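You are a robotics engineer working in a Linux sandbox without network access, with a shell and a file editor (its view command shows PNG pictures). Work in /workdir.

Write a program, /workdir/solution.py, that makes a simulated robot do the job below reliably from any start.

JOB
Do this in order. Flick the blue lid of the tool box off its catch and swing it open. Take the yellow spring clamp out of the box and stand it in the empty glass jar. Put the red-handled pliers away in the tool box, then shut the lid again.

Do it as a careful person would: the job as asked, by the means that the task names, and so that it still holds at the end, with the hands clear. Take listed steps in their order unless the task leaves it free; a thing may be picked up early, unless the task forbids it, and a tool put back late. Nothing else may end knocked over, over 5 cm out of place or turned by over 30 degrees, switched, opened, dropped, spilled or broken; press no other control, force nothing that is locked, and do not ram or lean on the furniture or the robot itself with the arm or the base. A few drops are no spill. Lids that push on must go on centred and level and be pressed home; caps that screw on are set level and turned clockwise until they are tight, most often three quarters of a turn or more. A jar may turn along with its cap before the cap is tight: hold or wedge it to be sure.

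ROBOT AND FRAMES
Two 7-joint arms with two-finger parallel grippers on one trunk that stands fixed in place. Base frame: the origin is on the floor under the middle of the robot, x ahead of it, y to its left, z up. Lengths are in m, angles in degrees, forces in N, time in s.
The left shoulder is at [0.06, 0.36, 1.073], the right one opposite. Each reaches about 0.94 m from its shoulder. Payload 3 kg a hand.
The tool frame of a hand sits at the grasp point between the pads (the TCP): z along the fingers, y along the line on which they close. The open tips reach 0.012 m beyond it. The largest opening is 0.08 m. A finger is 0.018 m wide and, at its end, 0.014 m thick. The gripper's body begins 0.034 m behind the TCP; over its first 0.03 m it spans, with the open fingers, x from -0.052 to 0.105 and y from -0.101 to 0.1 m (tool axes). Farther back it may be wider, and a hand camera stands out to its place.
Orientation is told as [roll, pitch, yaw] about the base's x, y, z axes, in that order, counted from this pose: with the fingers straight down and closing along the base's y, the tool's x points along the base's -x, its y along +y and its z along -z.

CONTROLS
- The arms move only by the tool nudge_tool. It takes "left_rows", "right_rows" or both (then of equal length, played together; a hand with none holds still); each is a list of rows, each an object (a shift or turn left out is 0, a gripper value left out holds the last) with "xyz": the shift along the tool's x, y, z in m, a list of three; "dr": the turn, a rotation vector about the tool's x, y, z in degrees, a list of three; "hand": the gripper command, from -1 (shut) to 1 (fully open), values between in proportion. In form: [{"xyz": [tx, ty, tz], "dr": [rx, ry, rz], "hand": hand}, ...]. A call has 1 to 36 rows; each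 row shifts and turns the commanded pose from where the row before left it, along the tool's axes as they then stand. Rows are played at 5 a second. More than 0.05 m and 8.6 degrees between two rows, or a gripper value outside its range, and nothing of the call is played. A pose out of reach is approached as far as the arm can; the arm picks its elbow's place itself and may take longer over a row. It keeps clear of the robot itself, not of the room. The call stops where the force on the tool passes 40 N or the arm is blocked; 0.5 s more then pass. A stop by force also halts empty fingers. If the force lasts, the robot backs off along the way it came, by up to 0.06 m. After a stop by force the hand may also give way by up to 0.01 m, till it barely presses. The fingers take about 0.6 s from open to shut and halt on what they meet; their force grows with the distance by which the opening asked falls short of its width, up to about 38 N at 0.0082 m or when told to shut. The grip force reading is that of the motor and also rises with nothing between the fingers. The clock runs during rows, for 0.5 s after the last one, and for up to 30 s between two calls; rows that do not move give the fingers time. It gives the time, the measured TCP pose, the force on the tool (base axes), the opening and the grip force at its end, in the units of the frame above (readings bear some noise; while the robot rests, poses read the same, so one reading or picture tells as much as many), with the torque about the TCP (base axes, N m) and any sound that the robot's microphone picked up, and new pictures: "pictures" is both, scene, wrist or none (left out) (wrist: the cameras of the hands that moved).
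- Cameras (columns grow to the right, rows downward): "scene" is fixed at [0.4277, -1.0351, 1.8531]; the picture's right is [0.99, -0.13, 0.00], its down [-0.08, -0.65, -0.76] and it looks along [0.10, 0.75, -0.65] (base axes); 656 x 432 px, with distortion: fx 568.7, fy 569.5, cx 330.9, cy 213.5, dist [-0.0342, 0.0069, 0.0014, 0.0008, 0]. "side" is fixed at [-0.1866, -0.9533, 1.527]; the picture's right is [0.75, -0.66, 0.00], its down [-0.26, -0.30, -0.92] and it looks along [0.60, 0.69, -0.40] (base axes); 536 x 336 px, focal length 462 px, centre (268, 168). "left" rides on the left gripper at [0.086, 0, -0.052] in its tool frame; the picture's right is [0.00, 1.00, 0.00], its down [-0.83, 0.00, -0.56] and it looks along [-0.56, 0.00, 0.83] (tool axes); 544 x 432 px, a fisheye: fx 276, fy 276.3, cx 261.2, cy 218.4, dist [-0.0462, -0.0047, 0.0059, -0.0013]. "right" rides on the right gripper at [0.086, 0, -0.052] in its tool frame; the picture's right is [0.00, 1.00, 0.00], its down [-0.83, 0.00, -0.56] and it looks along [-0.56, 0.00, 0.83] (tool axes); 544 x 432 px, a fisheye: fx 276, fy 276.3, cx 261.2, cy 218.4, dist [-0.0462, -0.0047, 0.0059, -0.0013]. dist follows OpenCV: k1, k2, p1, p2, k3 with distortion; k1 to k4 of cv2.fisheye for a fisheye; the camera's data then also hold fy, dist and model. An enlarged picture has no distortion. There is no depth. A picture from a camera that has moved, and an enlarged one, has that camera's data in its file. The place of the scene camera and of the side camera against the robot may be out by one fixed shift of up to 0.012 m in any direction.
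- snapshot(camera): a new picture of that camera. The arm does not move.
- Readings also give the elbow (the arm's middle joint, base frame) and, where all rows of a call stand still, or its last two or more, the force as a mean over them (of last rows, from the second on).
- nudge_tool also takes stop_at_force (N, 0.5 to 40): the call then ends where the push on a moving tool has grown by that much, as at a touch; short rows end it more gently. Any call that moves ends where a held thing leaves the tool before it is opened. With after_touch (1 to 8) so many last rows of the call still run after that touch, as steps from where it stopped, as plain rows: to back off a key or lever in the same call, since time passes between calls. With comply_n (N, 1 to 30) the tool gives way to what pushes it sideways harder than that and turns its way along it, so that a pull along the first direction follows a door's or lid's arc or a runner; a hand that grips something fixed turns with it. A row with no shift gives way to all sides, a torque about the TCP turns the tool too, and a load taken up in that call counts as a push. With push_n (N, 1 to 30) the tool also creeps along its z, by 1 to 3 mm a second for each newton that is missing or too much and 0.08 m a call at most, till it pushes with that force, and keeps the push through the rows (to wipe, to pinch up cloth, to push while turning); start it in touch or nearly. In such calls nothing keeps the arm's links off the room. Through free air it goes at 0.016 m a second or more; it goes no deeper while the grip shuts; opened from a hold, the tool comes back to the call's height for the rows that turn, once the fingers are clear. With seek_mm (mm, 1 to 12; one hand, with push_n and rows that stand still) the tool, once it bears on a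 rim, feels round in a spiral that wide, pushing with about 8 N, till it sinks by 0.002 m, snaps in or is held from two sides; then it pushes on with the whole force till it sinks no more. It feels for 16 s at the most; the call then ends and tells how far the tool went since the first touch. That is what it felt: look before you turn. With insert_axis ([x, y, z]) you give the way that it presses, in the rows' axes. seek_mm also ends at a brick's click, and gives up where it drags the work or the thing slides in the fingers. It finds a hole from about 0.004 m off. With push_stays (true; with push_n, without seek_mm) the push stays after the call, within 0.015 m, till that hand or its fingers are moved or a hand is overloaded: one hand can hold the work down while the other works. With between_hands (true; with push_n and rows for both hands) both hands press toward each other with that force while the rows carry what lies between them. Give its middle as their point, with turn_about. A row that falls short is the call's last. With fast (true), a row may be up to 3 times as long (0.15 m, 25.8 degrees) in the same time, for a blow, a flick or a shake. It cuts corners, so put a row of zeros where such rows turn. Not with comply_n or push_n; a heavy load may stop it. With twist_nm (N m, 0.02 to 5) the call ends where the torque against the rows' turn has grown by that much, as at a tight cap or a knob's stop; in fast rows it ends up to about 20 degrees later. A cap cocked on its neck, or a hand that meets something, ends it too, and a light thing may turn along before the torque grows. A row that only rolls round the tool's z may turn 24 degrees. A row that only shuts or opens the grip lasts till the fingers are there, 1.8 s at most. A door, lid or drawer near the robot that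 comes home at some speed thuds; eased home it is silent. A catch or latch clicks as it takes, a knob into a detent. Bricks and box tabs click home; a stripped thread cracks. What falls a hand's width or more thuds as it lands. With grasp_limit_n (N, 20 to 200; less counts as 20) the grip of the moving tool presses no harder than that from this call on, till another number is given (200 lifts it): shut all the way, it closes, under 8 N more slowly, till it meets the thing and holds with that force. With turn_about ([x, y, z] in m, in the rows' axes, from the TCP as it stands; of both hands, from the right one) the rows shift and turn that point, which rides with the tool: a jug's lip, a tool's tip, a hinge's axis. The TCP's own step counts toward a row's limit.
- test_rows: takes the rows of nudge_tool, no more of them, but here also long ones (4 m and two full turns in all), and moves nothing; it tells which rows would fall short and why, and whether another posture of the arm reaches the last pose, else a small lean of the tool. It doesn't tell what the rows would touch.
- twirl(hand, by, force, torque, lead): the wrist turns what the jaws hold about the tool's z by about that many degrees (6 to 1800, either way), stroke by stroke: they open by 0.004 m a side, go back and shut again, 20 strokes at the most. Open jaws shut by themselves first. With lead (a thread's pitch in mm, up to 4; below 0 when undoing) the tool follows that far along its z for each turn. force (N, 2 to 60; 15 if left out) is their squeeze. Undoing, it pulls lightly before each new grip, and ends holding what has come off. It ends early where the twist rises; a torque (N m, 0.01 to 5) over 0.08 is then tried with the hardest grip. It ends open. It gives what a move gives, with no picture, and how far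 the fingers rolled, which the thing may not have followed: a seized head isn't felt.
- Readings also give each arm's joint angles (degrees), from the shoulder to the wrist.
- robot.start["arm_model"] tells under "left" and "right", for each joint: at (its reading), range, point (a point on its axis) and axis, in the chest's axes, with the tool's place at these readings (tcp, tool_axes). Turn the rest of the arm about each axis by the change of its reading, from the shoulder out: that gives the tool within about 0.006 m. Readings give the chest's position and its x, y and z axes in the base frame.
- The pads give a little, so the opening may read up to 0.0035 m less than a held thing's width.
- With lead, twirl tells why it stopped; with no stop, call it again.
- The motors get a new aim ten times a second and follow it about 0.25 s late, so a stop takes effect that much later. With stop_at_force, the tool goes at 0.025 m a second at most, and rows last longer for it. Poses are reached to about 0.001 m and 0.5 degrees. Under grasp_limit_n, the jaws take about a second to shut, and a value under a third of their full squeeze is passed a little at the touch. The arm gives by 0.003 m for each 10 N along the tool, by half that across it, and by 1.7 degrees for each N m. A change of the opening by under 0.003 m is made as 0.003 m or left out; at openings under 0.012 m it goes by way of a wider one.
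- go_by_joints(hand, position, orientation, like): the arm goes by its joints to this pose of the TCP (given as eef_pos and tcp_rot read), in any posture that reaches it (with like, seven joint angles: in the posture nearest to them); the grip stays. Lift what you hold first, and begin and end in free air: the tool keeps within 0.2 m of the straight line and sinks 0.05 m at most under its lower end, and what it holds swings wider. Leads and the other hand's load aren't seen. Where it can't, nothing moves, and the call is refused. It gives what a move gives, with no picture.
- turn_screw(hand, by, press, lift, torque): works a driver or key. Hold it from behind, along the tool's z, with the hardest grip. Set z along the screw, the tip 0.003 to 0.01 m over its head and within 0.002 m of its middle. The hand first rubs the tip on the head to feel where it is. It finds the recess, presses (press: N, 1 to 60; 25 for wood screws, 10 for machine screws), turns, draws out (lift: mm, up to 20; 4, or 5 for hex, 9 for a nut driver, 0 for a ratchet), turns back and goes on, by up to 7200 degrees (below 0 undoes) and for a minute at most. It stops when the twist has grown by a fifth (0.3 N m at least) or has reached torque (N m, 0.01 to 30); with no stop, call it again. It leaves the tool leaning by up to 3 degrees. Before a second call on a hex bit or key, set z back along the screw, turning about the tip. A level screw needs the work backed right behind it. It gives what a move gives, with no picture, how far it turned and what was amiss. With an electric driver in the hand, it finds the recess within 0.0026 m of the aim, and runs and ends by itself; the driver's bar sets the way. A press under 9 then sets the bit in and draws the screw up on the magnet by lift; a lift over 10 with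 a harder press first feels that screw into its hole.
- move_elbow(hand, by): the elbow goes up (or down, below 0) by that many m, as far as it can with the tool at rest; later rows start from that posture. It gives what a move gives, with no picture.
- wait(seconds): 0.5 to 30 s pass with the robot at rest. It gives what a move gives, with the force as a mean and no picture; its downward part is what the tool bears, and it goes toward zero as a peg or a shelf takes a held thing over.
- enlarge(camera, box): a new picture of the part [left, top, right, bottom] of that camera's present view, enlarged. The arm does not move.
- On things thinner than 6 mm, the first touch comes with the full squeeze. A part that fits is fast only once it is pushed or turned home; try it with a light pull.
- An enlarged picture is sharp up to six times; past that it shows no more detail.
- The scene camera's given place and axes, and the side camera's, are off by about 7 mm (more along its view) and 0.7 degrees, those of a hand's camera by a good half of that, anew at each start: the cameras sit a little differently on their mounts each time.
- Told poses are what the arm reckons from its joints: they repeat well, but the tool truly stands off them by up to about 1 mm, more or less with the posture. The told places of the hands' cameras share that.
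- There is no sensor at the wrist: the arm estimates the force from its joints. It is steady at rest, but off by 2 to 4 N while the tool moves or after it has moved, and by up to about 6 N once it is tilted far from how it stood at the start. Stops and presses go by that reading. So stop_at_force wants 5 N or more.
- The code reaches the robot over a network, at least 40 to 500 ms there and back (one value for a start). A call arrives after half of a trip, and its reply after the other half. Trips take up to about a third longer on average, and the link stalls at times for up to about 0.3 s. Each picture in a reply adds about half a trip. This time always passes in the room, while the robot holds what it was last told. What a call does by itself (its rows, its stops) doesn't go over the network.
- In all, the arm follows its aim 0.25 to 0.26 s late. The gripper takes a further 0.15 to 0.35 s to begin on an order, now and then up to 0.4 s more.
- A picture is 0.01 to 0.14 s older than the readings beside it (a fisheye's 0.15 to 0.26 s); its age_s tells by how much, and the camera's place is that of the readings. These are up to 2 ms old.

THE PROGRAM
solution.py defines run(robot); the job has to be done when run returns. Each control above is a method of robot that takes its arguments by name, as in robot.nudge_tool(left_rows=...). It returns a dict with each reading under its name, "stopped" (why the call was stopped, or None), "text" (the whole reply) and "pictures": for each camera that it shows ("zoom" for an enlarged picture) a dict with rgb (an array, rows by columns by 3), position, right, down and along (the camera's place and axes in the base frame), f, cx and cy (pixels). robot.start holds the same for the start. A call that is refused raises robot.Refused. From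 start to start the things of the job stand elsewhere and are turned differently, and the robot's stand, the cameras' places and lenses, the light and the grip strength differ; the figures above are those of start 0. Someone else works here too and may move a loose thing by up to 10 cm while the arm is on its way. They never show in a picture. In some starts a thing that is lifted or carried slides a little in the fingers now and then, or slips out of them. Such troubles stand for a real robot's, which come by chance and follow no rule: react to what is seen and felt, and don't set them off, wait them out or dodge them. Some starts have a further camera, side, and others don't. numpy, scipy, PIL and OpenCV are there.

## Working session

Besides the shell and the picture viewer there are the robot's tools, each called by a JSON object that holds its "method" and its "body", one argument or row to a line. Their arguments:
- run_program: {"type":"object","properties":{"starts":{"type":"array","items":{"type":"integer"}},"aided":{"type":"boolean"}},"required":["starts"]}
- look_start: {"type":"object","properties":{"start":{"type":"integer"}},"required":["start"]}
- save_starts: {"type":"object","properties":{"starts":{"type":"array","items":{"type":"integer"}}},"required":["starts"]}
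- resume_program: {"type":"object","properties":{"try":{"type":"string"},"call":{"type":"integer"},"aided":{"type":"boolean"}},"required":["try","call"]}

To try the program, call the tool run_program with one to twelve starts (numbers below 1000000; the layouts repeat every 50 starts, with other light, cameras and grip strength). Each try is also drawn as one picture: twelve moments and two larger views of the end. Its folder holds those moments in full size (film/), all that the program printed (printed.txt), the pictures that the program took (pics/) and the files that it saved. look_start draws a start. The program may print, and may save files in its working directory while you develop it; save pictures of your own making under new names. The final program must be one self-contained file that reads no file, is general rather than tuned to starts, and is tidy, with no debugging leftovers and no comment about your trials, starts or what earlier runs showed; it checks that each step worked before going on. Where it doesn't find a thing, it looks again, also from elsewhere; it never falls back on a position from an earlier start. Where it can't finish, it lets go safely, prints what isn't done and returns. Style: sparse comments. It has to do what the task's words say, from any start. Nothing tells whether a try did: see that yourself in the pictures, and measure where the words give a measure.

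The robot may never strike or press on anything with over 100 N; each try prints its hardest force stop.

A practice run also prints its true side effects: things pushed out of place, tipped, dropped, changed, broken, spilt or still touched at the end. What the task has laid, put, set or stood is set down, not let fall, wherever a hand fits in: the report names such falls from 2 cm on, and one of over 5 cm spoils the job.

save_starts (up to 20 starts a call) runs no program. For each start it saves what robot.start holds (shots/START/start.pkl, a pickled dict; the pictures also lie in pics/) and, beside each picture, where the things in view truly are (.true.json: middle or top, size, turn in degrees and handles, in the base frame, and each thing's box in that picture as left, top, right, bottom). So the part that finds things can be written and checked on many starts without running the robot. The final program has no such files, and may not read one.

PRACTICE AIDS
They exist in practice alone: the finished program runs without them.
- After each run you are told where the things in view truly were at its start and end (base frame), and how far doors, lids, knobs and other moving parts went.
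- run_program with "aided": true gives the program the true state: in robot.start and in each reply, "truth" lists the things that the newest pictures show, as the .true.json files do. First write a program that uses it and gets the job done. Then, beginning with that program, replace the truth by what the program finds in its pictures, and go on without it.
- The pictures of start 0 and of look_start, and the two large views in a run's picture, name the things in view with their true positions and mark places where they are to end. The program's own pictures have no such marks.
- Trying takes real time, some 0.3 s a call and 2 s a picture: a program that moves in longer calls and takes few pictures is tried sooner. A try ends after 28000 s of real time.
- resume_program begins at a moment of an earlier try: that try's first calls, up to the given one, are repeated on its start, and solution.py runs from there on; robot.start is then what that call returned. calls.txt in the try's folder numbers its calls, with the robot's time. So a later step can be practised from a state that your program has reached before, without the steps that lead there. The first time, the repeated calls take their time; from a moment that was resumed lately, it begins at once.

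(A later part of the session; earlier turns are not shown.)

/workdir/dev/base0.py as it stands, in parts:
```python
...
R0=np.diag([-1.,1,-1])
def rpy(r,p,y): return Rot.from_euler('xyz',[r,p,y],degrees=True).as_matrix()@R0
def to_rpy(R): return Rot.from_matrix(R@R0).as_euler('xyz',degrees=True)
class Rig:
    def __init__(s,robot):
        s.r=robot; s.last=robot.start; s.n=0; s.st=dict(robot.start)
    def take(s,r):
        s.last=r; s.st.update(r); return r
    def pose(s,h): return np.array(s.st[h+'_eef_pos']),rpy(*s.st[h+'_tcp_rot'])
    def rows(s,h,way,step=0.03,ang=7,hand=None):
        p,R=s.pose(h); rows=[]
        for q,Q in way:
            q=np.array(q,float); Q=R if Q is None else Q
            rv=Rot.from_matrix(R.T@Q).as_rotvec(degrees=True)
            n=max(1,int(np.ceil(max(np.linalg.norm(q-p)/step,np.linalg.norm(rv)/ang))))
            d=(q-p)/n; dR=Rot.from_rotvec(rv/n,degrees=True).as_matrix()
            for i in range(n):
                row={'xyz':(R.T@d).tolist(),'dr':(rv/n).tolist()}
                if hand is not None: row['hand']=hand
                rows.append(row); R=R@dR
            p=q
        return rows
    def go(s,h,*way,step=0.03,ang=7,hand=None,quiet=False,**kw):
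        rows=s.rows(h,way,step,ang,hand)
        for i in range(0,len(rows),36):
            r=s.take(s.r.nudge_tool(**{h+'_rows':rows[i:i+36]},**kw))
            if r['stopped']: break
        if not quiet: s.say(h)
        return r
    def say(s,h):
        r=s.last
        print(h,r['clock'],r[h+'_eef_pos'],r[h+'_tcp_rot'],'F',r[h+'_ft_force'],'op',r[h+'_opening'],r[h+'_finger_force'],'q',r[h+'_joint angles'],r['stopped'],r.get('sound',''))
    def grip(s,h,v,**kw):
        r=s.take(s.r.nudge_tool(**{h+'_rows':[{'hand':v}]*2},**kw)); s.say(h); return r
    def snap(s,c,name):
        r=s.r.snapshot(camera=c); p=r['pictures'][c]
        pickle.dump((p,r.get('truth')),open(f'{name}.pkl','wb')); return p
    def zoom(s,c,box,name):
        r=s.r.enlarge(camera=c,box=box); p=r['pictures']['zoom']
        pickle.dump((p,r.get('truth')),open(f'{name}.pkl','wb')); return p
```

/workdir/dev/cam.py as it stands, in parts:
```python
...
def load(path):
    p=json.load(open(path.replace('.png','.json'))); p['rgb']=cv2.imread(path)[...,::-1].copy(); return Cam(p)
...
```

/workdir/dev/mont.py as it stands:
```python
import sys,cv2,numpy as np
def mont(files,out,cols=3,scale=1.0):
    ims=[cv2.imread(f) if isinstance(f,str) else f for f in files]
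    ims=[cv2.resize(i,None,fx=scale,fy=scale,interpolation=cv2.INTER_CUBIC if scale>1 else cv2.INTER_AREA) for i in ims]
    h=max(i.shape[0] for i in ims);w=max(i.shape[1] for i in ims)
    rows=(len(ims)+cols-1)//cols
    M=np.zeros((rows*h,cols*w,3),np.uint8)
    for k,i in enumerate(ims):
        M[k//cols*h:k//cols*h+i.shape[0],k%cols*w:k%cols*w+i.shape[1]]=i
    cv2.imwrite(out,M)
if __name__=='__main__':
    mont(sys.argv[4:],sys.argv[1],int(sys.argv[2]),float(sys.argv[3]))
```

View /workdir/pics/m.png

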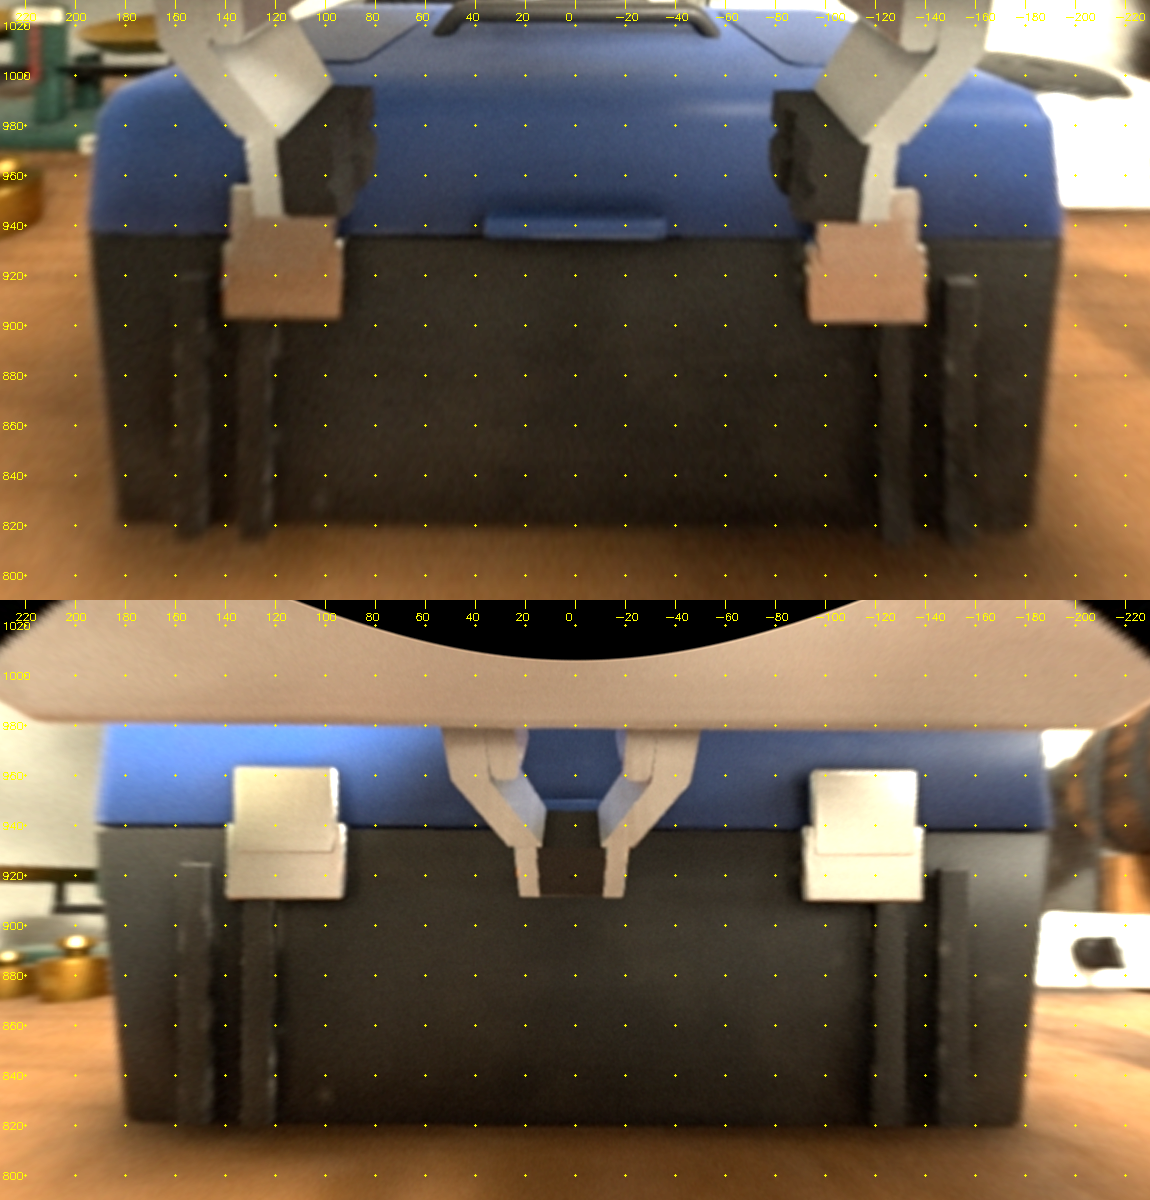

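```bash
cd /workdir; cat > dev/e2.py <<'E'
def run(robot):
    g=Rig(robot)
    R=rpy(0,-65,0)
    def tcp(c,R=R): return np.array(c)-R@np.array([-0.009,0,0.012])
    print(robot.test_rows(right_rows=g.rows('right',[([0.45,-0.1,1.1],rpy(0,-20,0)),(tcp([0.53,0,0.93]),R)],step=1,ang=90))['text'])
    g.go('right',([0.45,-0.1,1.1],rpy(0,-20,0)),(tcp([0.53,0,0.93]),R),hand=-1)
    g.go('right',(tcp([0.56,0,0.93]),R))
    g.go('right',(tcp([0.59,0,0.93]),R),step=0.002,stop_at_force=6)
    print(g.last['text'][:300])
    p,_=g.pose('right'); c=p+R@np.array([-0.009,0,0.012]); print('corner',c)
    c=c+[-0.003,0,0]
    g.go('right',(tcp(c),R))
    g.snap('right','a')
    for i in range(10):
        g.go('right',(tcp(c+[0,0,0.004*(i+1)]),R),step=0.002)
        print([l for l in g.last['text'].split('\n') if not l.startswith(('left','right','chest','clock'))])
    g.snap('right','b')
    g.snap('scene','b')
E
cat dev/base0.py dev/e2.py > solution.py
```

```text
(no output)
```

{"method": "run_program", "body": {
  "starts": [0],
  "aided": true
}}

```text
start 0: the program ran to its end; ended at 30 s after 18 calls; force stops 0; side effects: none; picture: runs/005_start0/film.png
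truly, at the start (base frame, m): tool box lid middle [0.679, 0.0, 0.987], turned to -0.0 degrees (shut 0.0, open 105.0); preserving jar middle [0.61, -0.373, 0.876], turned -143.0 degrees; pliers middle [0.56, 0.346, 0.828], turned 86.0 degrees; cheese safe right door middle [0.439, 0.57, 1.3], turned to 0.0 degrees (shut 0.0, open 95.0)
truly, at the end (base frame, m): tool box lid middle [0.695, 0.0, 0.987], turned to -0.0 degrees (shut 0.0, open 105.0); preserving jar middle [0.61, -0.373, 0.876], turned -143.0 degrees; pliers middle [0.56, 0.346, 0.828], turned 86.0 degrees; tool box middle [0.696, 0.0, 0.881], turned -90.0 degrees; jam table spoon drawer middle [0.759, -0.092, 0.715], slid to 0.0 (shut 0.0, open 0.352); left hot plate heat dial middle [0.793, -0.265, 0.863], turned to 210.0 degrees (shut 210.0, open 0.0); cheese safe right door middle [0.439, 0.57, 1.3], turned to 0.0 degrees (shut 0.0, open 95.0); slow cooker lid middle [0.963, 0.09, 1.025], turned -90.0 degrees; slow cooker middle [0.963, 0.09, 0.91], turned -90.0 degrees; jam table lid drawer middle [0.759, 0.271, 0.715], slid to 0.0 (shut 0.0, open 0.352)
truly, parts that move: tool box lid turns from 0 (shut) to 105 (open) degrees: -0 at the start, -0 to 0.1 on the way, -0 at the end; cheese safe right door turns from 0 (shut) to 95 (open) degrees: 0 at the start, 0 to 0 on the way, 0 at the end; slow cooker heat dial turns from 210 (shut) to 0 (open) degrees: 210 at the start, 210 to 210 on the way, 210 at the end; jam table spoon drawer slides from 0 (shut) to 352 (open) mm: 0 at the start, 0 to 0 on the way, 0 at the end; left hot plate heat dial turns from 210 (shut) to 0 (open) degrees: 210 at the start, 210 to 210 on the way, 210 at the end; jam table lid drawer slides from 0 (shut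) to 352 (open) mm: 0 at the start, 0 to 0 on the way, 0 at the end
every row is in reach
right 4.7 [0.514, 0.0003, 0.9269] [0.6, -64.7, -0.7] F [-1.0, 2.1, 3.3] op 0.0 26.9 q [-57.5, -70.4, 100.5, 142.0, -20.6, -15.7, 99.8] None 
right 6.2 [0.5467, 0.0001, 0.9271] [-0.9, -65.2, 0.9] F [-2.4, 2.5, 3.5] op 0.0 27.1 q [-63.4, -71.6, 101.3, 137.6, -20.7, -17.3, 98.4] None 
right 10.3 [0.573, 0.0012, 0.9269] [0.4, -65.3, -0.1] F [-6.2, 2.9, 3.0] op 0.0 27.0 q [-68.4, -71.8, 102.2, 133.7, -20.5, -18.3, 97.6] None 
clock: 10.3
left_eef_pos: [0.5026, 0.1801, 1.3775]
left_tcp_rot: [0.0, 0.0, -0.1]
left_ft_force: [-0.1, -0.1, 0.1]
left_wrist_torque: [0.03, -0.05, 0.15]
left_opening: 0.0801
left_finger_force: 0.0
left_joint angles: [16.3, -6.8, 5.2, 80.3, 0.6, 106.4, 21.5]
left_elbow: [0.1, 0.3399, 1.3959]
right_e
corner [0.58767926 0.0012     0.92998535]
right 11.6 [0.5719, 0.0003, 0.9271] [0.5, -64.8, -0.7] F [-0.4, 2.8, 3.0] op 0.0 27.4 q [-68.3, -70.8, 102.3, 133.9, -20.8, -17.6, 97.4] None 
right 14.1 [0.57, 0.0013, 0.9313] [-0.6, -64.7, 0.8] F [0.4, 1.5, 2.7] op 0.0 27.0 q [-67.9, -70.2, 101.8, 134.2, -21.4, -17.6, 96.7] None 
[]
right 15.5 [0.5692, 0.0006, 0.9349] [0.3, -65.2, -0.4] F [0.5, 2.8, 3.1] op 0.0 27.6 q [-67.3, -70.3, 101.4, 134.5, -20.9, -17.3, 96.9] None 
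[]
right 17.2 [0.57, 0.0017, 0.9381] [0.2, -65.2, -0.3] F [-0.6, 2.7, 2.4] op 0.0 27.1 q [-67.4, -69.8, 101.2, 134.3, -21.2, -17.0, 96.6] None 
[]
right 18.8 [0.57, 0.0016, 0.9419] [0.1, -65.1, -0.2] F [-1.3, 3.1, -1.3] op 0.0 27.4 q [-67.2, -69.1, 100.9, 134.5, -21.5, -16.8, 96.2] None 
[]
right 20.4 [0.5709, 0.0012, 0.9466] [-0.8, -64.7, 1.1] F [-2.2, 2.1, -5.5] op 0.0 26.8 q [-67.4, -68.0, 100.5, 134.5, -22.3, -16.8, 95.2] None 
[]
right 22.1 [0.5699, 0.0006, 0.953] [0.5, -64.8, -0.6] F [-1.0, 3.1, 1.7] op 0.0 27.1 q [-66.9, -67.1, 99.9, 134.9, -22.3, -16.2, 95.1] None 
[]
right 23.3 [0.5697, 0.0013, 0.9544] [0.3, -65.3, -0.4] F [-1.0, 2.5, 1.6] op 0.0 27.0 q [-66.6, -67.6, 99.7, 134.8, -22.0, -16.1, 95.2] None 
[]
right 25.0 [0.57, 0.0014, 0.9591] [-0.9, -65.2, 1.2] F [-0.1, 2.7, 1.7] op 0.0 27.6 q [-66.5, -67.0, 99.2, 135.0, -22.7, -16.3, 94.4] None 
[]
right 26.4 [0.5699, 0.0011, 0.9626] [0.4, -64.8, -0.5] F [-1.4, 2.5, 1.3] op 0.0 27.2 q [-66.4, -65.6, 99.1, 134.9, -22.9, -15.5, 94.2] None 
[]
right 28.1 [0.5699, 0.0014, 0.9674] [0.4, -64.8, -0.5] F [-0.6, 1.6, 1.1] op 0.0 27.5 q [-66.2, -64.9, 98.7, 135.0, -23.2, -15.2, 93.8] None 
[]
```

View /workdir/runs/005_start0/film.png

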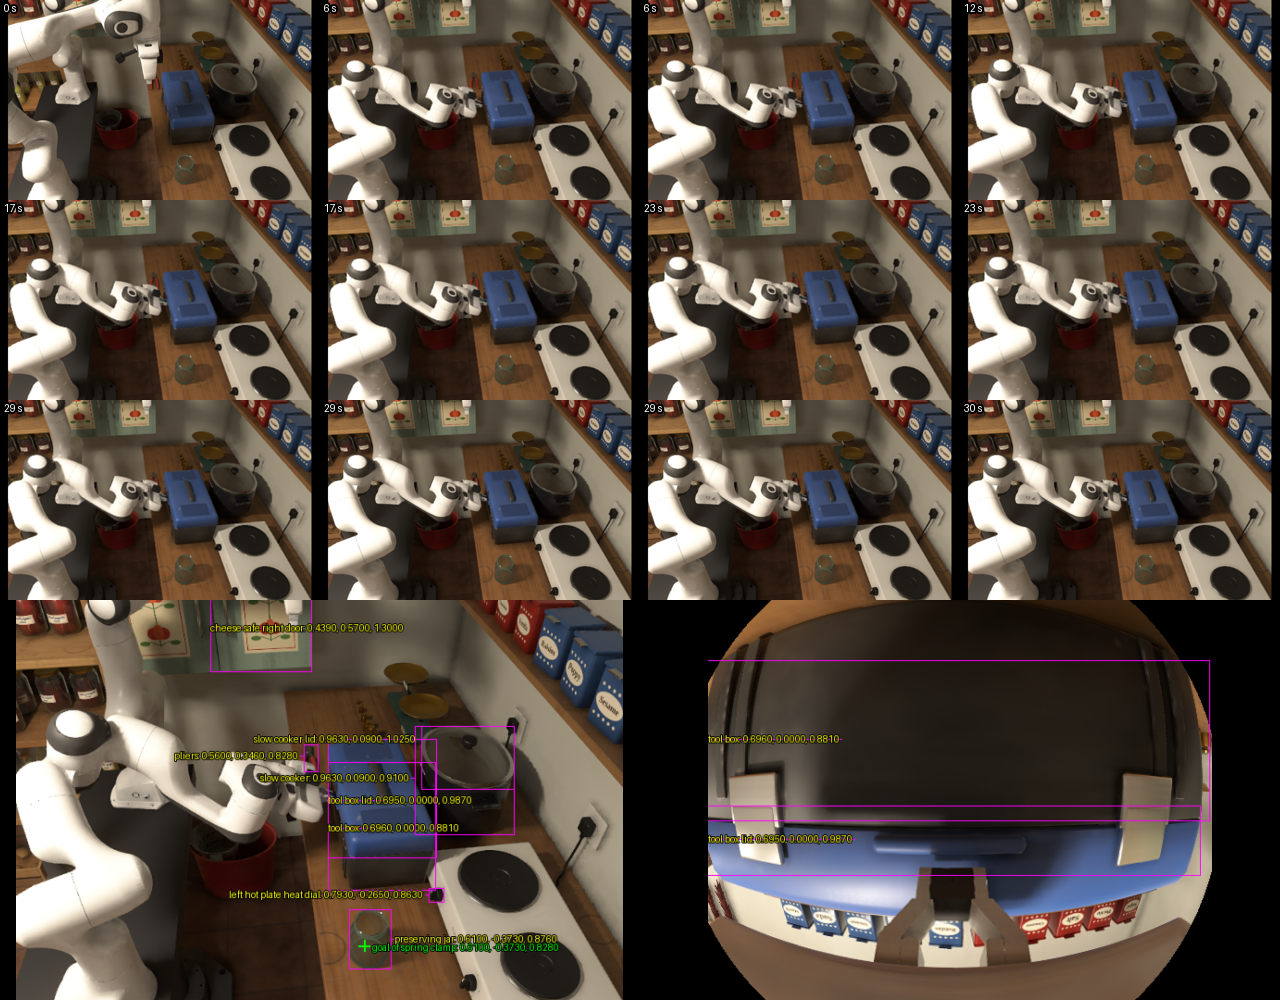

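```bash
cd /workdir; cat > dev/kin.py <<'E'
import numpy as np
from scipy.spatial.transform import Rotation as Rot
def rotm(a,t):
    K=np.array([[0,-a[2],a[1]],[a[2],0,-a[0]],[-a[1],a[0],0]]); return np.eye(3)+np.sin(t)*K+(1-np.cos(t))*K@K
class Arm:
    def __init__(s,start,h):
        m=start['arm_model'][h]; C=np.array(start['chest axes']).T; o=np.array(start['chest position'])
        s.at=np.array(m['at']); s.lim=np.array(m['range']); s.pt=np.array(m['point'])@C.T+o
        s.ax=np.array(m['axis'])@C.T; s.ax/=np.linalg.norm(s.ax,axis=1,keepdims=True)
        s.tcp=C@m['tcp']+o; s.R=C@np.array(m['tool_axes']).T
    def fk(s,q):
        R=np.eye(3);t=np.zeros(3);P=[];A=[]
        for i in range(7):
            P.append(R@s.pt[i]+t);A.append(R@s.ax[i])
            M=rotm(s.ax[i],np.radians(q[i]-s.at[i])); t=t+R@(s.pt[i]-M@s.pt[i]); R=R@M
        return R@s.tcp+t,R@s.R,np.array(P),np.array(A)
    def jac(s,q):
        p,R,P,A=s.fk(q); return np.vstack([np.cross(A,p-P).T,A.T])
    def ik(s,p,R,q,it=60):
        q=np.array(q,float)
        for _ in range(it):
            a,B,P,A=s.fk(q); e=np.r_[p-a,0.3*Rot.from_matrix(R@B.T).as_rotvec()]
            if np.linalg.norm(e)<2e-4: return q
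            J=np.vstack([np.cross(A,a-P).T,0.3*A.T]); d=J.T@np.linalg.solve(J@J.T+1e-4*np.eye(6),e)
            d*=min(1,0.3/np.abs(d).max()); q=np.clip(q+np.degrees(d),s.lim[:,0],s.lim[:,1])
        return None
E
cat > /tmp/a.py <<'E'
import sys; sys.path.insert(0,'dev')
from kin import *; from base0 import *
np.set_printoptions(precision=3,suppress=True,linewidth=150)
st=pickle.load(open('shots/0/start.pkl','rb')); a=Arm(st,'right')
print(a.fk([-68.3, -70.8, 102.3, 133.9, -20.8, -17.6, 97.4])[0])
print(a.fk([0]*7)[2:], a.fk([0]*7)[:2])
rng=np.random.default_rng(0)
for roll in (0,90,-90,180):
    R=rpy(0,-90,0)@Rot.from_euler('z',roll,degrees=True).as_matrix()
    out=[]
    for i in range(150):
        q=a.ik(np.array([0.565,0,0.945]),R,rng.uniform(a.lim[:,0],a.lim[:,1])*0.8)
        if q is not None: out.append((np.min(np.minimum(q-a.lim[:,0],a.lim[:,1]-q)),q))
    out.sort(key=lambda x:-x[0]); print('roll',roll,len(out))
    for m,q in out[:8]: print(round(m),q.round(),a.fk(q)[2][3],a.fk(q)[2][4])
E
python3 /tmp/a.py
```

```text
[ 0.572 -0.     0.927]
(array([[ 0.06 , -0.36 ,  1.073],
       [ 0.06 , -0.36 ,  1.073],
       [ 0.06 , -0.36 ,  1.389],
       [ 0.142, -0.36 ,  1.389],
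       [ 0.06 , -0.36 ,  1.773],
       [ 0.06 , -0.36 ,  1.773],
       [-0.028, -0.36 ,  1.88 ]]), array([[ 0.   ,  0.   ,  1.   ],
       [ 0.   ,  1.   ,  0.   ],
       [ 0.   , -0.   ,  1.   ],
       [ 0.   ,  1.   ,  0.   ],
       [ 0.   , -0.   ,  1.   ],
       [ 0.001,  1.   ,  0.   ],
       [ 0.   , -0.   ,  1.   ]])) (array([-0.028, -0.36 ,  1.98 ]), array([[ 1.,  0.,  0.],
       [-0.,  1., -0.],
       [-0.,  0.,  1.]]))
roll 0 44
30 [ 113.   57.  -70.  126. -111.   33. -179.] [ 0.02  -0.071  1.22 ] [0.358 0.002 1.033]
28 [ 110.   51.  -66.  126. -112.   38. -181.] [ 0.038 -0.083  1.245] [ 0.358 -0.002  1.033]
25 [ -73.  -46.  118.  127. -114.   43. -184.] [ 0.056 -0.097  1.266] [ 0.358 -0.006  1.033]
23 [ 103.   40.  -57.  127. -116.   48. -186.] [ 0.075 -0.112  1.285] [ 0.358 -0.01   1.032]
12 [  68.   24.  -21.  130. -125.   67. -197.] [ 0.161 -0.185  1.329] [ 0.358 -0.025  1.029]
11 [  63.   24.  -16.  130. -126.   68. -198.] [ 0.17  -0.192  1.331] [ 0.358 -0.027  1.029]
7 [114.  92. -64. 124.  73. -24.  32.] [-0.003 -0.043  1.026] [ 0.358 -0.046  0.87 ]
7 [  39.   23.    9.  131. -130.   75. -202.] [ 0.205 -0.225  1.333] [ 0.358 -0.033  1.027]
roll 90 59
47 [ 104.   41.  -58.  127. -116.   47.  -96.] [ 0.071 -0.109  1.281] [ 0.358 -0.009  1.033]
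47 [ 111.   52.  -67.  126. -112.   37.  -91.] [ 0.034 -0.081  1.241] [ 0.358 -0.001  1.033]
47 [ 102.   40.  -57.  127. -117.   49.  -97.] [ 0.077 -0.114  1.287] [ 0.358 -0.01   1.033]
46 [ 100.   38.  -54.  128. -117.   51.  -98.] [ 0.085 -0.12   1.293] [ 0.358 -0.012  1.032]
44 [ -75.  -43.  120.  127. -115.   46.  -95.] [ 0.066 -0.105  1.277] [ 0.358 -0.008  1.033]
43 [  89.   30.  -42.  129. -121.   58. -102.] [ 0.119 -0.149  1.315] [ 0.358 -0.018  1.031]
41 [  81.   27.  -34.  129. -123.   62. -104.] [ 0.137 -0.164  1.322] [ 0.358 -0.021  1.031]
39 [ -79.  -38.  125.  128. -117.   50.  -97.] [ 0.083 -0.119  1.292] [ 0.358 -0.011  1.032]
roll -90 53
42 [  85.   29.  -38.  129. -122.   60.   77.] [ 0.129 -0.157  1.319] [ 0.358 -0.019  1.031]
41 [  78.   26.  -31.  129. -123.   63.   75.] [ 0.143 -0.169  1.324] [ 0.358 -0.022  1.03 ]
40 [  73.   25.  -26.  130. -124.   65.   74.] [ 0.152 -0.177  1.327] [ 0.358 -0.024  1.03 ]
39 [  73.   25.  -25.  130. -125.   65.   74.] [ 0.154 -0.178  1.327] [ 0.358 -0.024  1.03 ]
37 [ 100.   37.  -54.  128. -118.   51.   82.] [ 0.087 -0.122  1.294] [ 0.358 -0.012  1.032]
37 [ -81.  -37.  127.  128. -118.   52.   82.] [ 0.09  -0.124  1.297] [ 0.358 -0.013  1.032]
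37 [ 100.   38.  -54.  128. -117.   51.   82.] [ 0.085 -0.12   1.293] [ 0.358 -0.011  1.032]
36 [  56.   23.   -8.  130. -128.   70.   71.] [ 0.18  -0.202  1.332] [ 0.358 -0.029  1.028]
roll 180 64
47 [ -71.  -48.  116.  127. -113.   41.   -3.] [ 0.048 -0.091  1.257] [ 0.358 -0.004  1.033]
47 [ -69.  -52.  113.  126. -112.   38.   -1.] [ 0.036 -0.082  1.243] [ 0.358 -0.002  1.033]
47 [ 108.   47.  -63.  127. -114.   42.   -3.] [ 0.052 -0.094  1.263] [ 0.358 -0.005  1.033]
47 [ 106.   44.  -61.  127. -115.   45.   -5.] [ 0.062 -0.102  1.273] [ 0.358 -0.007  1.033]
47 [ 106.   44.  -60.  127. -115.   45.   -5.] [ 0.063 -0.103  1.274] [ 0.358 -0.007  1.033]
46 [  98.   36.  -52.  128. -118.   52.   -8.] [ 0.092 -0.126  1.298] [ 0.358 -0.013  1.032]
46 [ -73.  -45.  118.  127. -115.   44.   -4.] [ 0.058 -0.099  1.269] [ 0.358 -0.006  1.033]
45 [  95.   34.  -49.  128. -119.   54.  -10.] [ 0.102 -0.134  1.305] [ 0.358 -0.015  1.032]
```

```bash
cd /workdir; cat >> dev/base0.py <<'E'
def Rz(d): return Rot.from_euler('z',d,degrees=True).as_matrix()
def Ry(d): return Rot.from_euler('y',d,degrees=True).as_matrix()
def Rx(d): return Rot.from_euler('x',d,degrees=True).as_matrix()
def extra(r): return [l for l in r['text'].split('\n') if not l.startswith(('left','right','chest','clock'))]
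def tr(r,names=('tool box lid','tool box')):
    return [{k:v for k,v in t.items() if k not in ('moves','shut_open','box')} for t in r.get('truth') or [] if t['name'] in names]
def joints(g,h,p,R,like):
    r=g.take(g.r.go_by_joints(hand=h,position=[float(v) for v in p],orientation=to_rpy(R).tolist(),like=[float(v) for v in like])); g.say(h); print(extra(r)); return r
E
cat > dev/e3.py <<'E'
def run(robot):
    g=Rig(robot)
    R=rpy(0,-90,0)@Rz(-90)
    joints(g,'right',[0.5,-0.05,1.1],R,[45,20,0,130,-128,70,71])
    g.go('right',([0.5,0,0.949],R),hand=-0.3)
    g.snap('right','a')
    g.go('right',([0.55,0,0.949],R))
    g.go('right',([0.564,0,0.949],R),step=0.004)
    g.zoom('right',[200,240,320,360],'b')
    g.grip('right',-1)
    g.zoom('right',[200,240,320,360],'b')
    piv=np.array([0.786,0,0.944]); p,_=g.pose('right')
    for a in [0.5,1,1.5,2,3,4,6,10]:
        r=g.go('right',(piv+Ry(a)@(p-piv),Ry(a)@R),step=0.002)
        print(extra(r))
        if a in (2,4,10): print(tr(robot.snapshot(camera='scene')))
E
cat dev/base0.py dev/e3.py > solution.py
```

```text
(no output)
```

{"method": "run_program", "body": {
  "starts": [0],
  "aided": true
}}

```text
start 0: the program ran to its end; ended at 30 s after 19 calls; force stops 0; side effects: tool box was pushed out of place; tool box lid is still touched; picture: runs/006_start0/film.png
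truly, at the start (base frame, m): tool box lid middle [0.679, 0.0, 0.987], turned to -0.0 degrees (shut 0.0, open 105.0); preserving jar middle [0.61, -0.373, 0.876], turned -143.0 degrees; pliers middle [0.56, 0.346, 0.828], turned 86.0 degrees; cheese safe right door middle [0.439, 0.57, 1.3], turned to 0.0 degrees (shut 0.0, open 95.0)
truly, at the end (base frame, m): tool box lid middle [0.688, 0.0, 1.003], turned to 0.1 degrees (shut 0.0, open 105.0); preserving jar middle [0.61, -0.373, 0.876], turned -143.0 degrees; pliers middle [0.56, 0.346, 0.828], turned 86.0 degrees; tool box middle [0.669, 0.0, 0.899], turned -90.0 degrees; slow cooker heat dial middle [0.833, 0.09, 0.872], turned to 210.0 degrees (shut 210.0, open 0.0); jam table spoon drawer middle [0.759, -0.092, 0.715], slid to 0.0 (shut 0.0, open 0.352); left hot plate heat dial middle [0.793, -0.265, 0.863], turned to 210.0 degrees (shut 210.0, open 0.0); cheese safe right door middle [0.439, 0.57, 1.3], turned to 0.0 degrees (shut 0.0, open 95.0); slow cooker lid middle [0.963, 0.09, 1.025], turned -90.0 degrees; slow cooker middle [0.963, 0.09, 0.91], turned -90.0 degrees; jam table lid drawer middle [0.759, 0.271, 0.715], slid to 0.0 (shut 0.0, open 0.352)
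truly, parts that move: tool box lid turns from 0 (shut) to 105 (open) degrees: -0 at the start, -0 to 0.1 on the way, 0.1 at the end; cheese safe right door turns from 0 (shut) to 95 (open) degrees: 0 at the start, 0 to 0 on the way, 0 at the end; slow cooker heat dial turns from 210 (shut) to 0 (open) degrees: 210 at the start, 210 to 210 on the way, 210 at the end; left hot plate heat dial turns from 210 (shut) to 0 (open) degrees: 210 at the start, 210 to 210 on the way, 210 at the end; jam table spoon drawer slides from 0 (shut) to 352 (open) mm: 0 at the start, 0 to 0 on the way, 0 at the end; jam table lid drawer slides from 0 (shut) to 352 (open) mm: 0 at the start, 0 to 0 on the way, 0 at the end
2, 78.4, 69.5] None 
right 8.4 [0.55, -0.0009, 0.9496] [-90.1, 0.1, 90.2] F [-0.5, 4.2, 3.5] op 0.0286 0.0 q [46.4, 20.7, 2.8, 133.1, -128.4, 73.9, 69.0] None 
right 10.2 [0.5644, -0.0004, 0.9487] [-90.1, 0.1, 89.8] F [-2.3, 4.1, 4.4] op 0.0284 0.0 q [45.7, 22.0, 2.3, 130.9, -128.9, 73.0, 68.6] None 
right 13.2 [0.5639, -0.0003, 0.9505] [-90.3, 0.0, 89.7] F [-1.9, 2.9, 7.3] op 0.0078 38.0 q [45.7, 21.9, 2.4, 131.0, -128.9, 73.1, 68.6] None 
right 15.4 [0.5639, -0.0003, 0.9507] [-89.3, 0.0, 89.9] F [-1.0, 4.0, 4.1] op 0.0078 37.8 q [45.4, 21.4, 2.4, 131.0, -128.8, 71.8, 68.2] None 
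[]
right 17.0 [0.5648, -0.0005, 0.9519] [-88.8, 0.0, 90.0] F [-0.4, 4.5, -4.9] op 0.0078 37.7 q [45.2, 21.0, 2.4, 131.1, -128.8, 71.0, 68.0] None 
[]
right 18.7 [0.5645, 0.0002, 0.9567] [-88.3, 0.0, 89.9] F [1.8, 2.7, -7.8] op 0.0078 38.1 q [45.1, 20.2, 2.5, 131.1, -128.3, 70.1, 67.3] None 
[]
right 20.1 [0.5639, -0.0005, 0.9606] [-87.8, 0.0, 90.3] F [0.0, 2.2, -6.5] op 0.0078 37.6 q [44.8, 19.3, 2.4, 131.4, -128.6, 69.0, 66.9] None 
[]
[{'name': 'tool box lid', 'centre': [0.681, 0.0, 0.991], 'handles': [[0.573, 0.0, 0.96]], 'axis': [0.0, 1.0, 0.0], 'pivot': [0.786, 0.001, 0.944], 'now': 0.1}, {'name': 'tool box', 'centre': [0.677, 0.0, 0.886], 'size': [0.4, 0.208, 0.123], 'yaw': -90.0, 'tilt': 3, 'foot_top_z': [0.82, 0.952]}]
right 22.1 [0.5647, -0.0002, 0.9615] [-87.2, 0.0, 90.1] F [0.0, 3.0, -6.0] op 0.0078 37.8 q [44.7, 19.0, 2.5, 131.3, -128.1, 68.2, 66.5] None 
[]
right 23.8 [0.5652, -0.0003, 0.9656] [-86.0, 0.0, 89.9] F [2.1, 4.2, -6.7] op 0.0078 37.8 q [44.3, 18.1, 2.6, 131.2, -127.3, 66.5, 65.4] None 
[]
[{'name': 'tool box lid', 'centre': [0.683, 0.0, 0.994], 'handles': [[0.575, 0.0, 0.965]], 'axis': [0.0, 1.0, 0.0], 'pivot': [0.787, 0.0, 0.944], 'now': 0.1}, {'name': 'tool box', 'centre': [0.676, 0.0, 0.888], 'size': [0.4, 0.208, 0.123], 'yaw': -90.0, 'tilt': 4, 'foot_top_z': [0.82, 0.957]}]
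right 26.7 [0.5659, -0.0002, 0.9739] [-83.9, 0.1, 89.9] F [1.7, 2.8, -6.7] op 0.0078 37.9 q [43.7, 16.4, 2.6, 131.0, -126.1, 63.2, 63.4] None 
[]
right 29.4 [0.5678, 0.0002, 0.9888] [-79.9, 0.0, 89.8] F [1.1, 3.2, -7.6] op 0.0078 38.2 q [42.5, 13.6, 2.5, 130.2, -123.3, 56.9, 59.5] None 
[]
[{'name': 'tool box lid', 'centre': [0.688, 0.0, 1.003], 'handles': [[0.577, 0.0, 0.987]], 'axis': [0.0, 1.0, 0.0], 'pivot': [0.785, 0.0, 0.941], 'now': 0.1}, {'name': 'tool box', 'centre': [0.669, 0.0, 0.899], 'size': [0.4, 0.208, 0.123], 'yaw': -90.0, 'tilt': 11, 'foot_top_z': [0.819, 0.979]}]
```

```bash
cd /workdir; python3 - <<'E'
s=open('dev/base0.py').read()
s=s.replace("s.st=dict(robot.start)","s.st=dict(robot.start); s.cmd={}")
s=s.replace("p,R=s.pose(h); rows=[]","p,R=s.cmd.get(h) or s.pose(h); rows=[]")
s=s.replace("            p=q\n        return rows","            p=q\n        s.end=(p,R)\n        return rows")
s=s.replace("        if not quiet: s.say(h)","        s.cmd[h]=None if r['stopped'] else s.end\n        if not quiet: s.say(h)")
s=s.replace("g.say(h); print(extra(r)); return r","g.say(h); g.cmd[h]=None; print(extra(r)); return r")
open('dev/base0.py','w').write(s)
E
cat > dev/e4.py <<'E'
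def run(robot):
    g=Rig(robot)
    lid=[t for t in robot.start['truth'] if t['name']=='tool box lid'][0]
    o=np.array(lid['handles'][0])-[0.573,0,0.95]
    R=rpy(0,-90,0)@Rz(180)
    joints(g,'right',o+[0.5,-0.05,1.1],R,[45,20,0,130,-128,70,-19])
    g.go('right',(o+[0.5,0,0.90],R),hand=-1)
    g.snap('right','a')
    g.go('right',(o+[0.55,0,0.90],R))
    g.go('right',(o+[0.5635,0,0.90],R),step=0.004)
    for step,fast in ((0.025,False),(0.049,False),(0.07,True),(0.1,True)):
        r=g.go('right',(o+[0.5635,0,0.958],R),step=step,fast=fast)
        print(step,extra(r))
        t=tr(robot.snapshot(camera='scene')); print(t)
        if t[0]['now']>1: break
        r=g.go('right',(o+[0.5635,0,0.885],R),step=0.01)
    g.snap('right','b')
E
cat dev/base0.py dev/e4.py > solution.py
```

```text
(no output)
```

{"method": "run_program", "body": {
  "starts": [0],
  "aided": true
}}

```text
start 0: the program ran to its end; ended at 31 s after 18 calls; force stops 0; side effects: none; picture: runs/007_start0/film.png
truly, at the start (base frame, m): tool box lid middle [0.679, 0.0, 0.987], turned to -0.0 degrees (shut 0.0, open 105.0); preserving jar middle [0.61, -0.373, 0.876], turned -143.0 degrees; pliers middle [0.56, 0.346, 0.828], turned 86.0 degrees; cheese safe right door middle [0.439, 0.57, 1.3], turned to 0.0 degrees (shut 0.0, open 95.0)
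truly, at the end (base frame, m): tool box lid middle [0.687, 0.0, 0.987], turned to -0.0 degrees (shut 0.0, open 105.0); preserving jar middle [0.61, -0.373, 0.876], turned -143.0 degrees; pliers middle [0.56, 0.346, 0.828], turned 86.0 degrees; tool box middle [0.688, 0.0, 0.881], turned -90.0 degrees; jam table spoon drawer middle [0.759, -0.092, 0.715], slid to 0.0 (shut 0.0, open 0.352); slow cooker heat dial middle [0.833, 0.09, 0.872], turned to 210.0 degrees (shut 210.0, open 0.0); left hot plate heat dial middle [0.793, -0.265, 0.863], turned to 210.0 degrees (shut 210.0, open 0.0); jam table lid drawer middle [0.759, 0.271, 0.715], slid to 0.0 (shut 0.0, open 0.352); cheese safe right door middle [0.439, 0.57, 1.3], turned to 0.0 degrees (shut 0.0, open 95.0); slow cooker middle [0.963, 0.09, 0.91], turned -90.0 degrees; slow cooker lid middle [0.963, 0.09, 1.025], turned -90.0 degrees
truly, parts that move: tool box lid turns from 0 (shut) to 105 (open) degrees: -0 at the start, -0 to -0 on the way, -0 at the end; cheese safe right door turns from 0 (shut) to 95 (open) degrees: 0 at the start, 0 to 0 on the way, 0 at the end; slow cooker heat dial turns from 210 (shut) to 0 (open) degrees: 210 at the start, 210 to 210 on the way, 210 at the end; left hot plate heat dial turns from 210 (shut) to 0 (open) degrees: 210 at the start, 210 to 210 on the way, 210 at the end; jam table spoon drawer slides from 0 (shut) to 352 (open) mm: 0 at the start, 0 to 0 on the way, 0 at the end; jam table lid drawer slides from 0 (shut) to 352 (open) mm: 0 at the start, 0 to 0 on the way, 0 at the end
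0.5636, -0.0002, 0.9007] [64.5, 89.8, -115.7] F [-1.0, 3.3, 3.4] op 0.0 27.3 q [46.2, 29.0, 2.3, 128.8, -129.7, 76.1, -17.9] None 
right 12.2 [0.5611, 0.0008, 0.9571] [12.3, 89.6, -167.7] F [-4.5, 3.0, -1.3] op 0.0 27.3 q [45.7, 20.4, 2.4, 131.6, -128.6, 71.9, -22.2] None 
0.025 []
[{'name': 'tool box lid', 'centre': [0.684, -0.001, 0.992], 'handles': [[0.576, -0.001, 0.962]], 'axis': [0.0, 1.0, 0.0], 'pivot': [0.788, 0.0, 0.944], 'now': 0.0}, {'name': 'tool box', 'centre': [0.679, -0.001, 0.887], 'size': [0.4, 0.208, 0.123], 'yaw': -90.0, 'tilt': 3, 'foot_top_z': [0.82, 0.954]}]
right 15.6 [0.5632, -0.0007, 0.8861] [-18.0, 90.0, 161.9] F [0.7, 3.6, 5.2] op 0.0 26.9 q [46.2, 31.2, 2.4, 128.1, -130.0, 77.3, -16.5] None 
right 17.1 [0.563, -0.0005, 0.9584] [15.0, 89.8, -165.2] F [-0.5, 3.0, 1.8] op 0.0 27.3 q [45.5, 20.4, 2.4, 131.5, -128.7, 71.9, -22.2] None 
0.049 []
[{'name': 'tool box lid', 'centre': [0.685, 0.0, 0.987], 'handles': [[0.579, 0.0, 0.95]], 'axis': [0.0, 1.0, 0.0], 'pivot': [0.792, -0.001, 0.944], 'now': -0.0}, {'name': 'tool box', 'centre': [0.686, 0.0, 0.881], 'size': [0.4, 0.208, 0.123], 'yaw': -90.0, 'tilt': 0, 'foot_top_z': [0.82, 0.943]}]
right 20.5 [0.5632, -0.0001, 0.8858] [-9.9, 90.0, 170.0] F [-0.9, 3.0, 4.3] op 0.0 27.5 q [46.1, 31.3, 2.5, 128.0, -130.0, 77.3, -16.6] None 
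right 21.9 [0.5634, -0.0004, 0.9591] [16.8, 89.8, -163.3] F [-0.2, 3.3, 2.3] op 0.0 27.4 q [45.4, 20.3, 2.5, 131.5, -128.7, 71.9, -22.3] None 
0.07 []
[{'name': 'tool box lid', 'centre': [0.685, 0.0, 0.987], 'handles': [[0.579, 0.0, 0.95]], 'axis': [0.0, 1.0, 0.0], 'pivot': [0.792, -0.001, 0.944], 'now': -0.0}, {'name': 'tool box', 'centre': [0.686, 0.0, 0.881], 'size': [0.4, 0.208, 0.123], 'yaw': -90.0, 'tilt': 0, 'foot_top_z': [0.82, 0.943]}]
right 25.5 [0.5633, -0.0001, 0.886] [13.3, 90.0, -166.8] F [-0.2, 4.1, 4.2] op 0.0 27.4 q [46.0, 31.2, 2.6, 128.1, -130.0, 77.3, -16.6] None 
right 26.7 [0.5635, -0.0002, 0.9587] [18.4, 89.7, -161.7] F [0.9, 3.1, 2.5] op 0.0 27.0 q [45.4, 20.3, 2.5, 131.5, -128.7, 71.9, -22.3] None 
0.1 []
[{'name': 'tool box lid', 'centre': [0.687, 0.0, 0.987], 'handles': [[0.581, 0.0, 0.95]], 'axis': [0.0, 1.0, 0.0], 'pivot': [0.794, -0.001, 0.944], 'now': -0.0}, {'name': 'tool box', 'centre': [0.688, 0.0, 0.881], 'size': [0.4, 0.208, 0.123], 'yaw': -90.0, 'tilt': 0, 'foot_top_z': [0.82, 0.943]}]
right 30.2 [0.5638, -0.0005, 0.8866] [-13.5, 90.0, 166.5] F [0.4, 2.1, 3.0] op 0.0 27.3 q [45.9, 31.2, 2.6, 128.0, -130.0, 77.3, -16.7] None
```

```bash
cd /workdir; cat > dev/e5.py <<'E'
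def run(robot):
    g=Rig(robot)
    g.go('right',([0.55,-0.33,1.2],rpy(0,0,45)),([0.62,-0.27,1.03],rpy(0,0,90)))
    g.snap('right','a')
    g.go('right',([0.62,-0.27,1.2],rpy(0,0,90)),([0.45,-0.33,1.2],rpy(0,0,0)))
    g.go('left',([0.6,0.3,1.2],rpy(0,0,-45)),([0.66,0.29,1.05],rpy(0,0,-90)),([0.66,0.27,0.93],rpy(20,0,0)@R0@rpy(0,0,-90)))
    g.go('left',([0.66,0.27,0.93],rpy(0,-20,-90)))
    g.snap('left','b')
    g.go('left',([0.56,0.27,0.93],rpy(0,-20,-90)))
    g.snap('left','c')
    g.zoom('left',[200,140,360,330],'d')
E
cat dev/base0.py dev/e5.py > solution.py
```

```text
(no output)
```

{"method": "run_program", "body": {
  "starts": [0],
  "aided": true
}}

```text
start 0: the program ran to its end; ended at 21 s after 9 calls; force stops 0; side effects: none; picture: runs/008_start0/film.png
truly, at the start (base frame, m): tool box lid middle [0.679, 0.0, 0.987], turned to -0.0 degrees (shut 0.0, open 105.0); preserving jar middle [0.61, -0.373, 0.876], turned -143.0 degrees; pliers middle [0.56, 0.346, 0.828], turned 86.0 degrees; cheese safe right door middle [0.439, 0.57, 1.3], turned to 0.0 degrees (shut 0.0, open 95.0)
truly, at the end (base frame, m): tool box lid middle [0.679, -0.001, 0.987], turned to -0.0 degrees (shut 0.0, open 105.0); preserving jar middle [0.61, -0.373, 0.876], turned -143.0 degrees; pliers middle [0.56, 0.346, 0.828], turned 86.0 degrees; jam table lid drawer middle [0.759, 0.271, 0.715], slid to 0.0 (shut 0.0, open 0.352); 500 g brass weight middle [0.78, 0.452, 0.847], turned -90.0 degrees; tool box middle [0.68, -0.001, 0.882], turned -90.0 degrees; slow cooker heat dial middle [0.833, 0.09, 0.872], turned to 210.0 degrees (shut 210.0, open 0.0); 200 g brass weight middle [0.78, 0.514, 0.84], turned -90.0 degrees;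 100 g brass weight middle [0.78, 0.576, 0.836], turned -90.0 degrees; balance weights pan middle [0.95, 0.452, 0.931], turned to -0.0 degrees (shut -9.0, open 9.0); jam table cover drawer middle [0.759, 0.598, 0.715], slid to 0.0 (shut 0.0, open 0.352); 50 g brass weight middle [0.78, 0.638, 0.833], turned -90.0 degrees; slow cooker middle [0.963, 0.09, 0.91], turned -90.0 degrees; slow cooker lid middle [0.963, 0.09, 1.025], turned -90.0 degrees
truly, parts that move: tool box lid turns from 0 (shut) to 105 (open) degrees: -0 at the start, -0 to -0 on the way, -0 at the end; cheese safe right door turns from 0 (shut) to 95 (open) degrees: 0 at the start, 0 to 0 on the way, 0 at the end; left hot plate heat dial turns from 210 (shut) to 0 (open) degrees: 210 at the start, 210 to 210 on the way, 210 at the end; right hot plate heat dial turns from 210 (shut) to 0 (open) degrees: 210 at the start, 210 to 210 on the way, 210 at the end; jam table band drawer slides from 0 (shut) to 352 (open) mm: 0 at the start, 0 to 0 on the way, 0 at the end; jam table spoon drawer slides from 0 (shut) to 352 (open) mm: 0 at the start, 0 to 0 on the way, 0 at the end; slow cooker heat dial turns from 210 (shut) to 0 (open) degrees: 210 at the start, 210 to 210 on the way, 210 at the end; jam table lid drawer slides from 0 (shut) to 352 (open) mm: 0 at the start, 0 to 0 on the way, 0 at the end
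right 3.6 [0.6199, -0.2696, 1.0308] [-0.1, 0.2, 90.1] F [-1.0, -1.3, -0.3] op 0.0801 0.1 q [11.9, 5.6, -2.8, 117.7, 0.1, 56.6, -81.0] None 
right 9.4 [0.4499, -0.33, 1.1996] [0.3, 0.1, -0.1] F [0.6, 0.1, -0.7] op 0.0801 0.0 q [0.9, -30.4, 2.6, 129.6, 1.6, 80.9, 3.0] None 
left 14.5 [0.6603, 0.2712, 0.9303] [0.1, 20.1, -89.8] F [-2.0, 3.4, 2.3] op 0.0801 0.1 q [18.6, 22.4, -6.0, 109.8, -21.4, 54.6, -63.3] None 
left 16.7 [0.6607, 0.2699, 0.9306] [0.0, -19.8, -90.1] F [-1.6, 0.2, -0.8] op 0.0801 0.1 q [-3.0, 20.0, 8.0, 114.7, 23.8, 46.5, -102.4] None 
left 19.4 [0.5599, 0.2706, 0.9297] [0.0, -19.8, -90.1] F [-0.6, 0.0, -0.8] op 0.0801 0.0 q [-3.7, 5.5, 9.8, 135.6, 29.5, 40.6, -106.9] None
```

```bash
cd /workdir; python3 - <<'E'
import sys,glob; sys.path.insert(0,'dev')
from mont import *
fs=[f for f in sorted(glob.glob('runs/008_start0/pics/*.png')) if '000_' not in f]
mont([np.clip(cv2.imread(f)[::-1,::-1]*2.0,0,255).astype(np.uint8) for f in fs],'pics/m.png',2,1.4)
E
```

```text
(no output)
```

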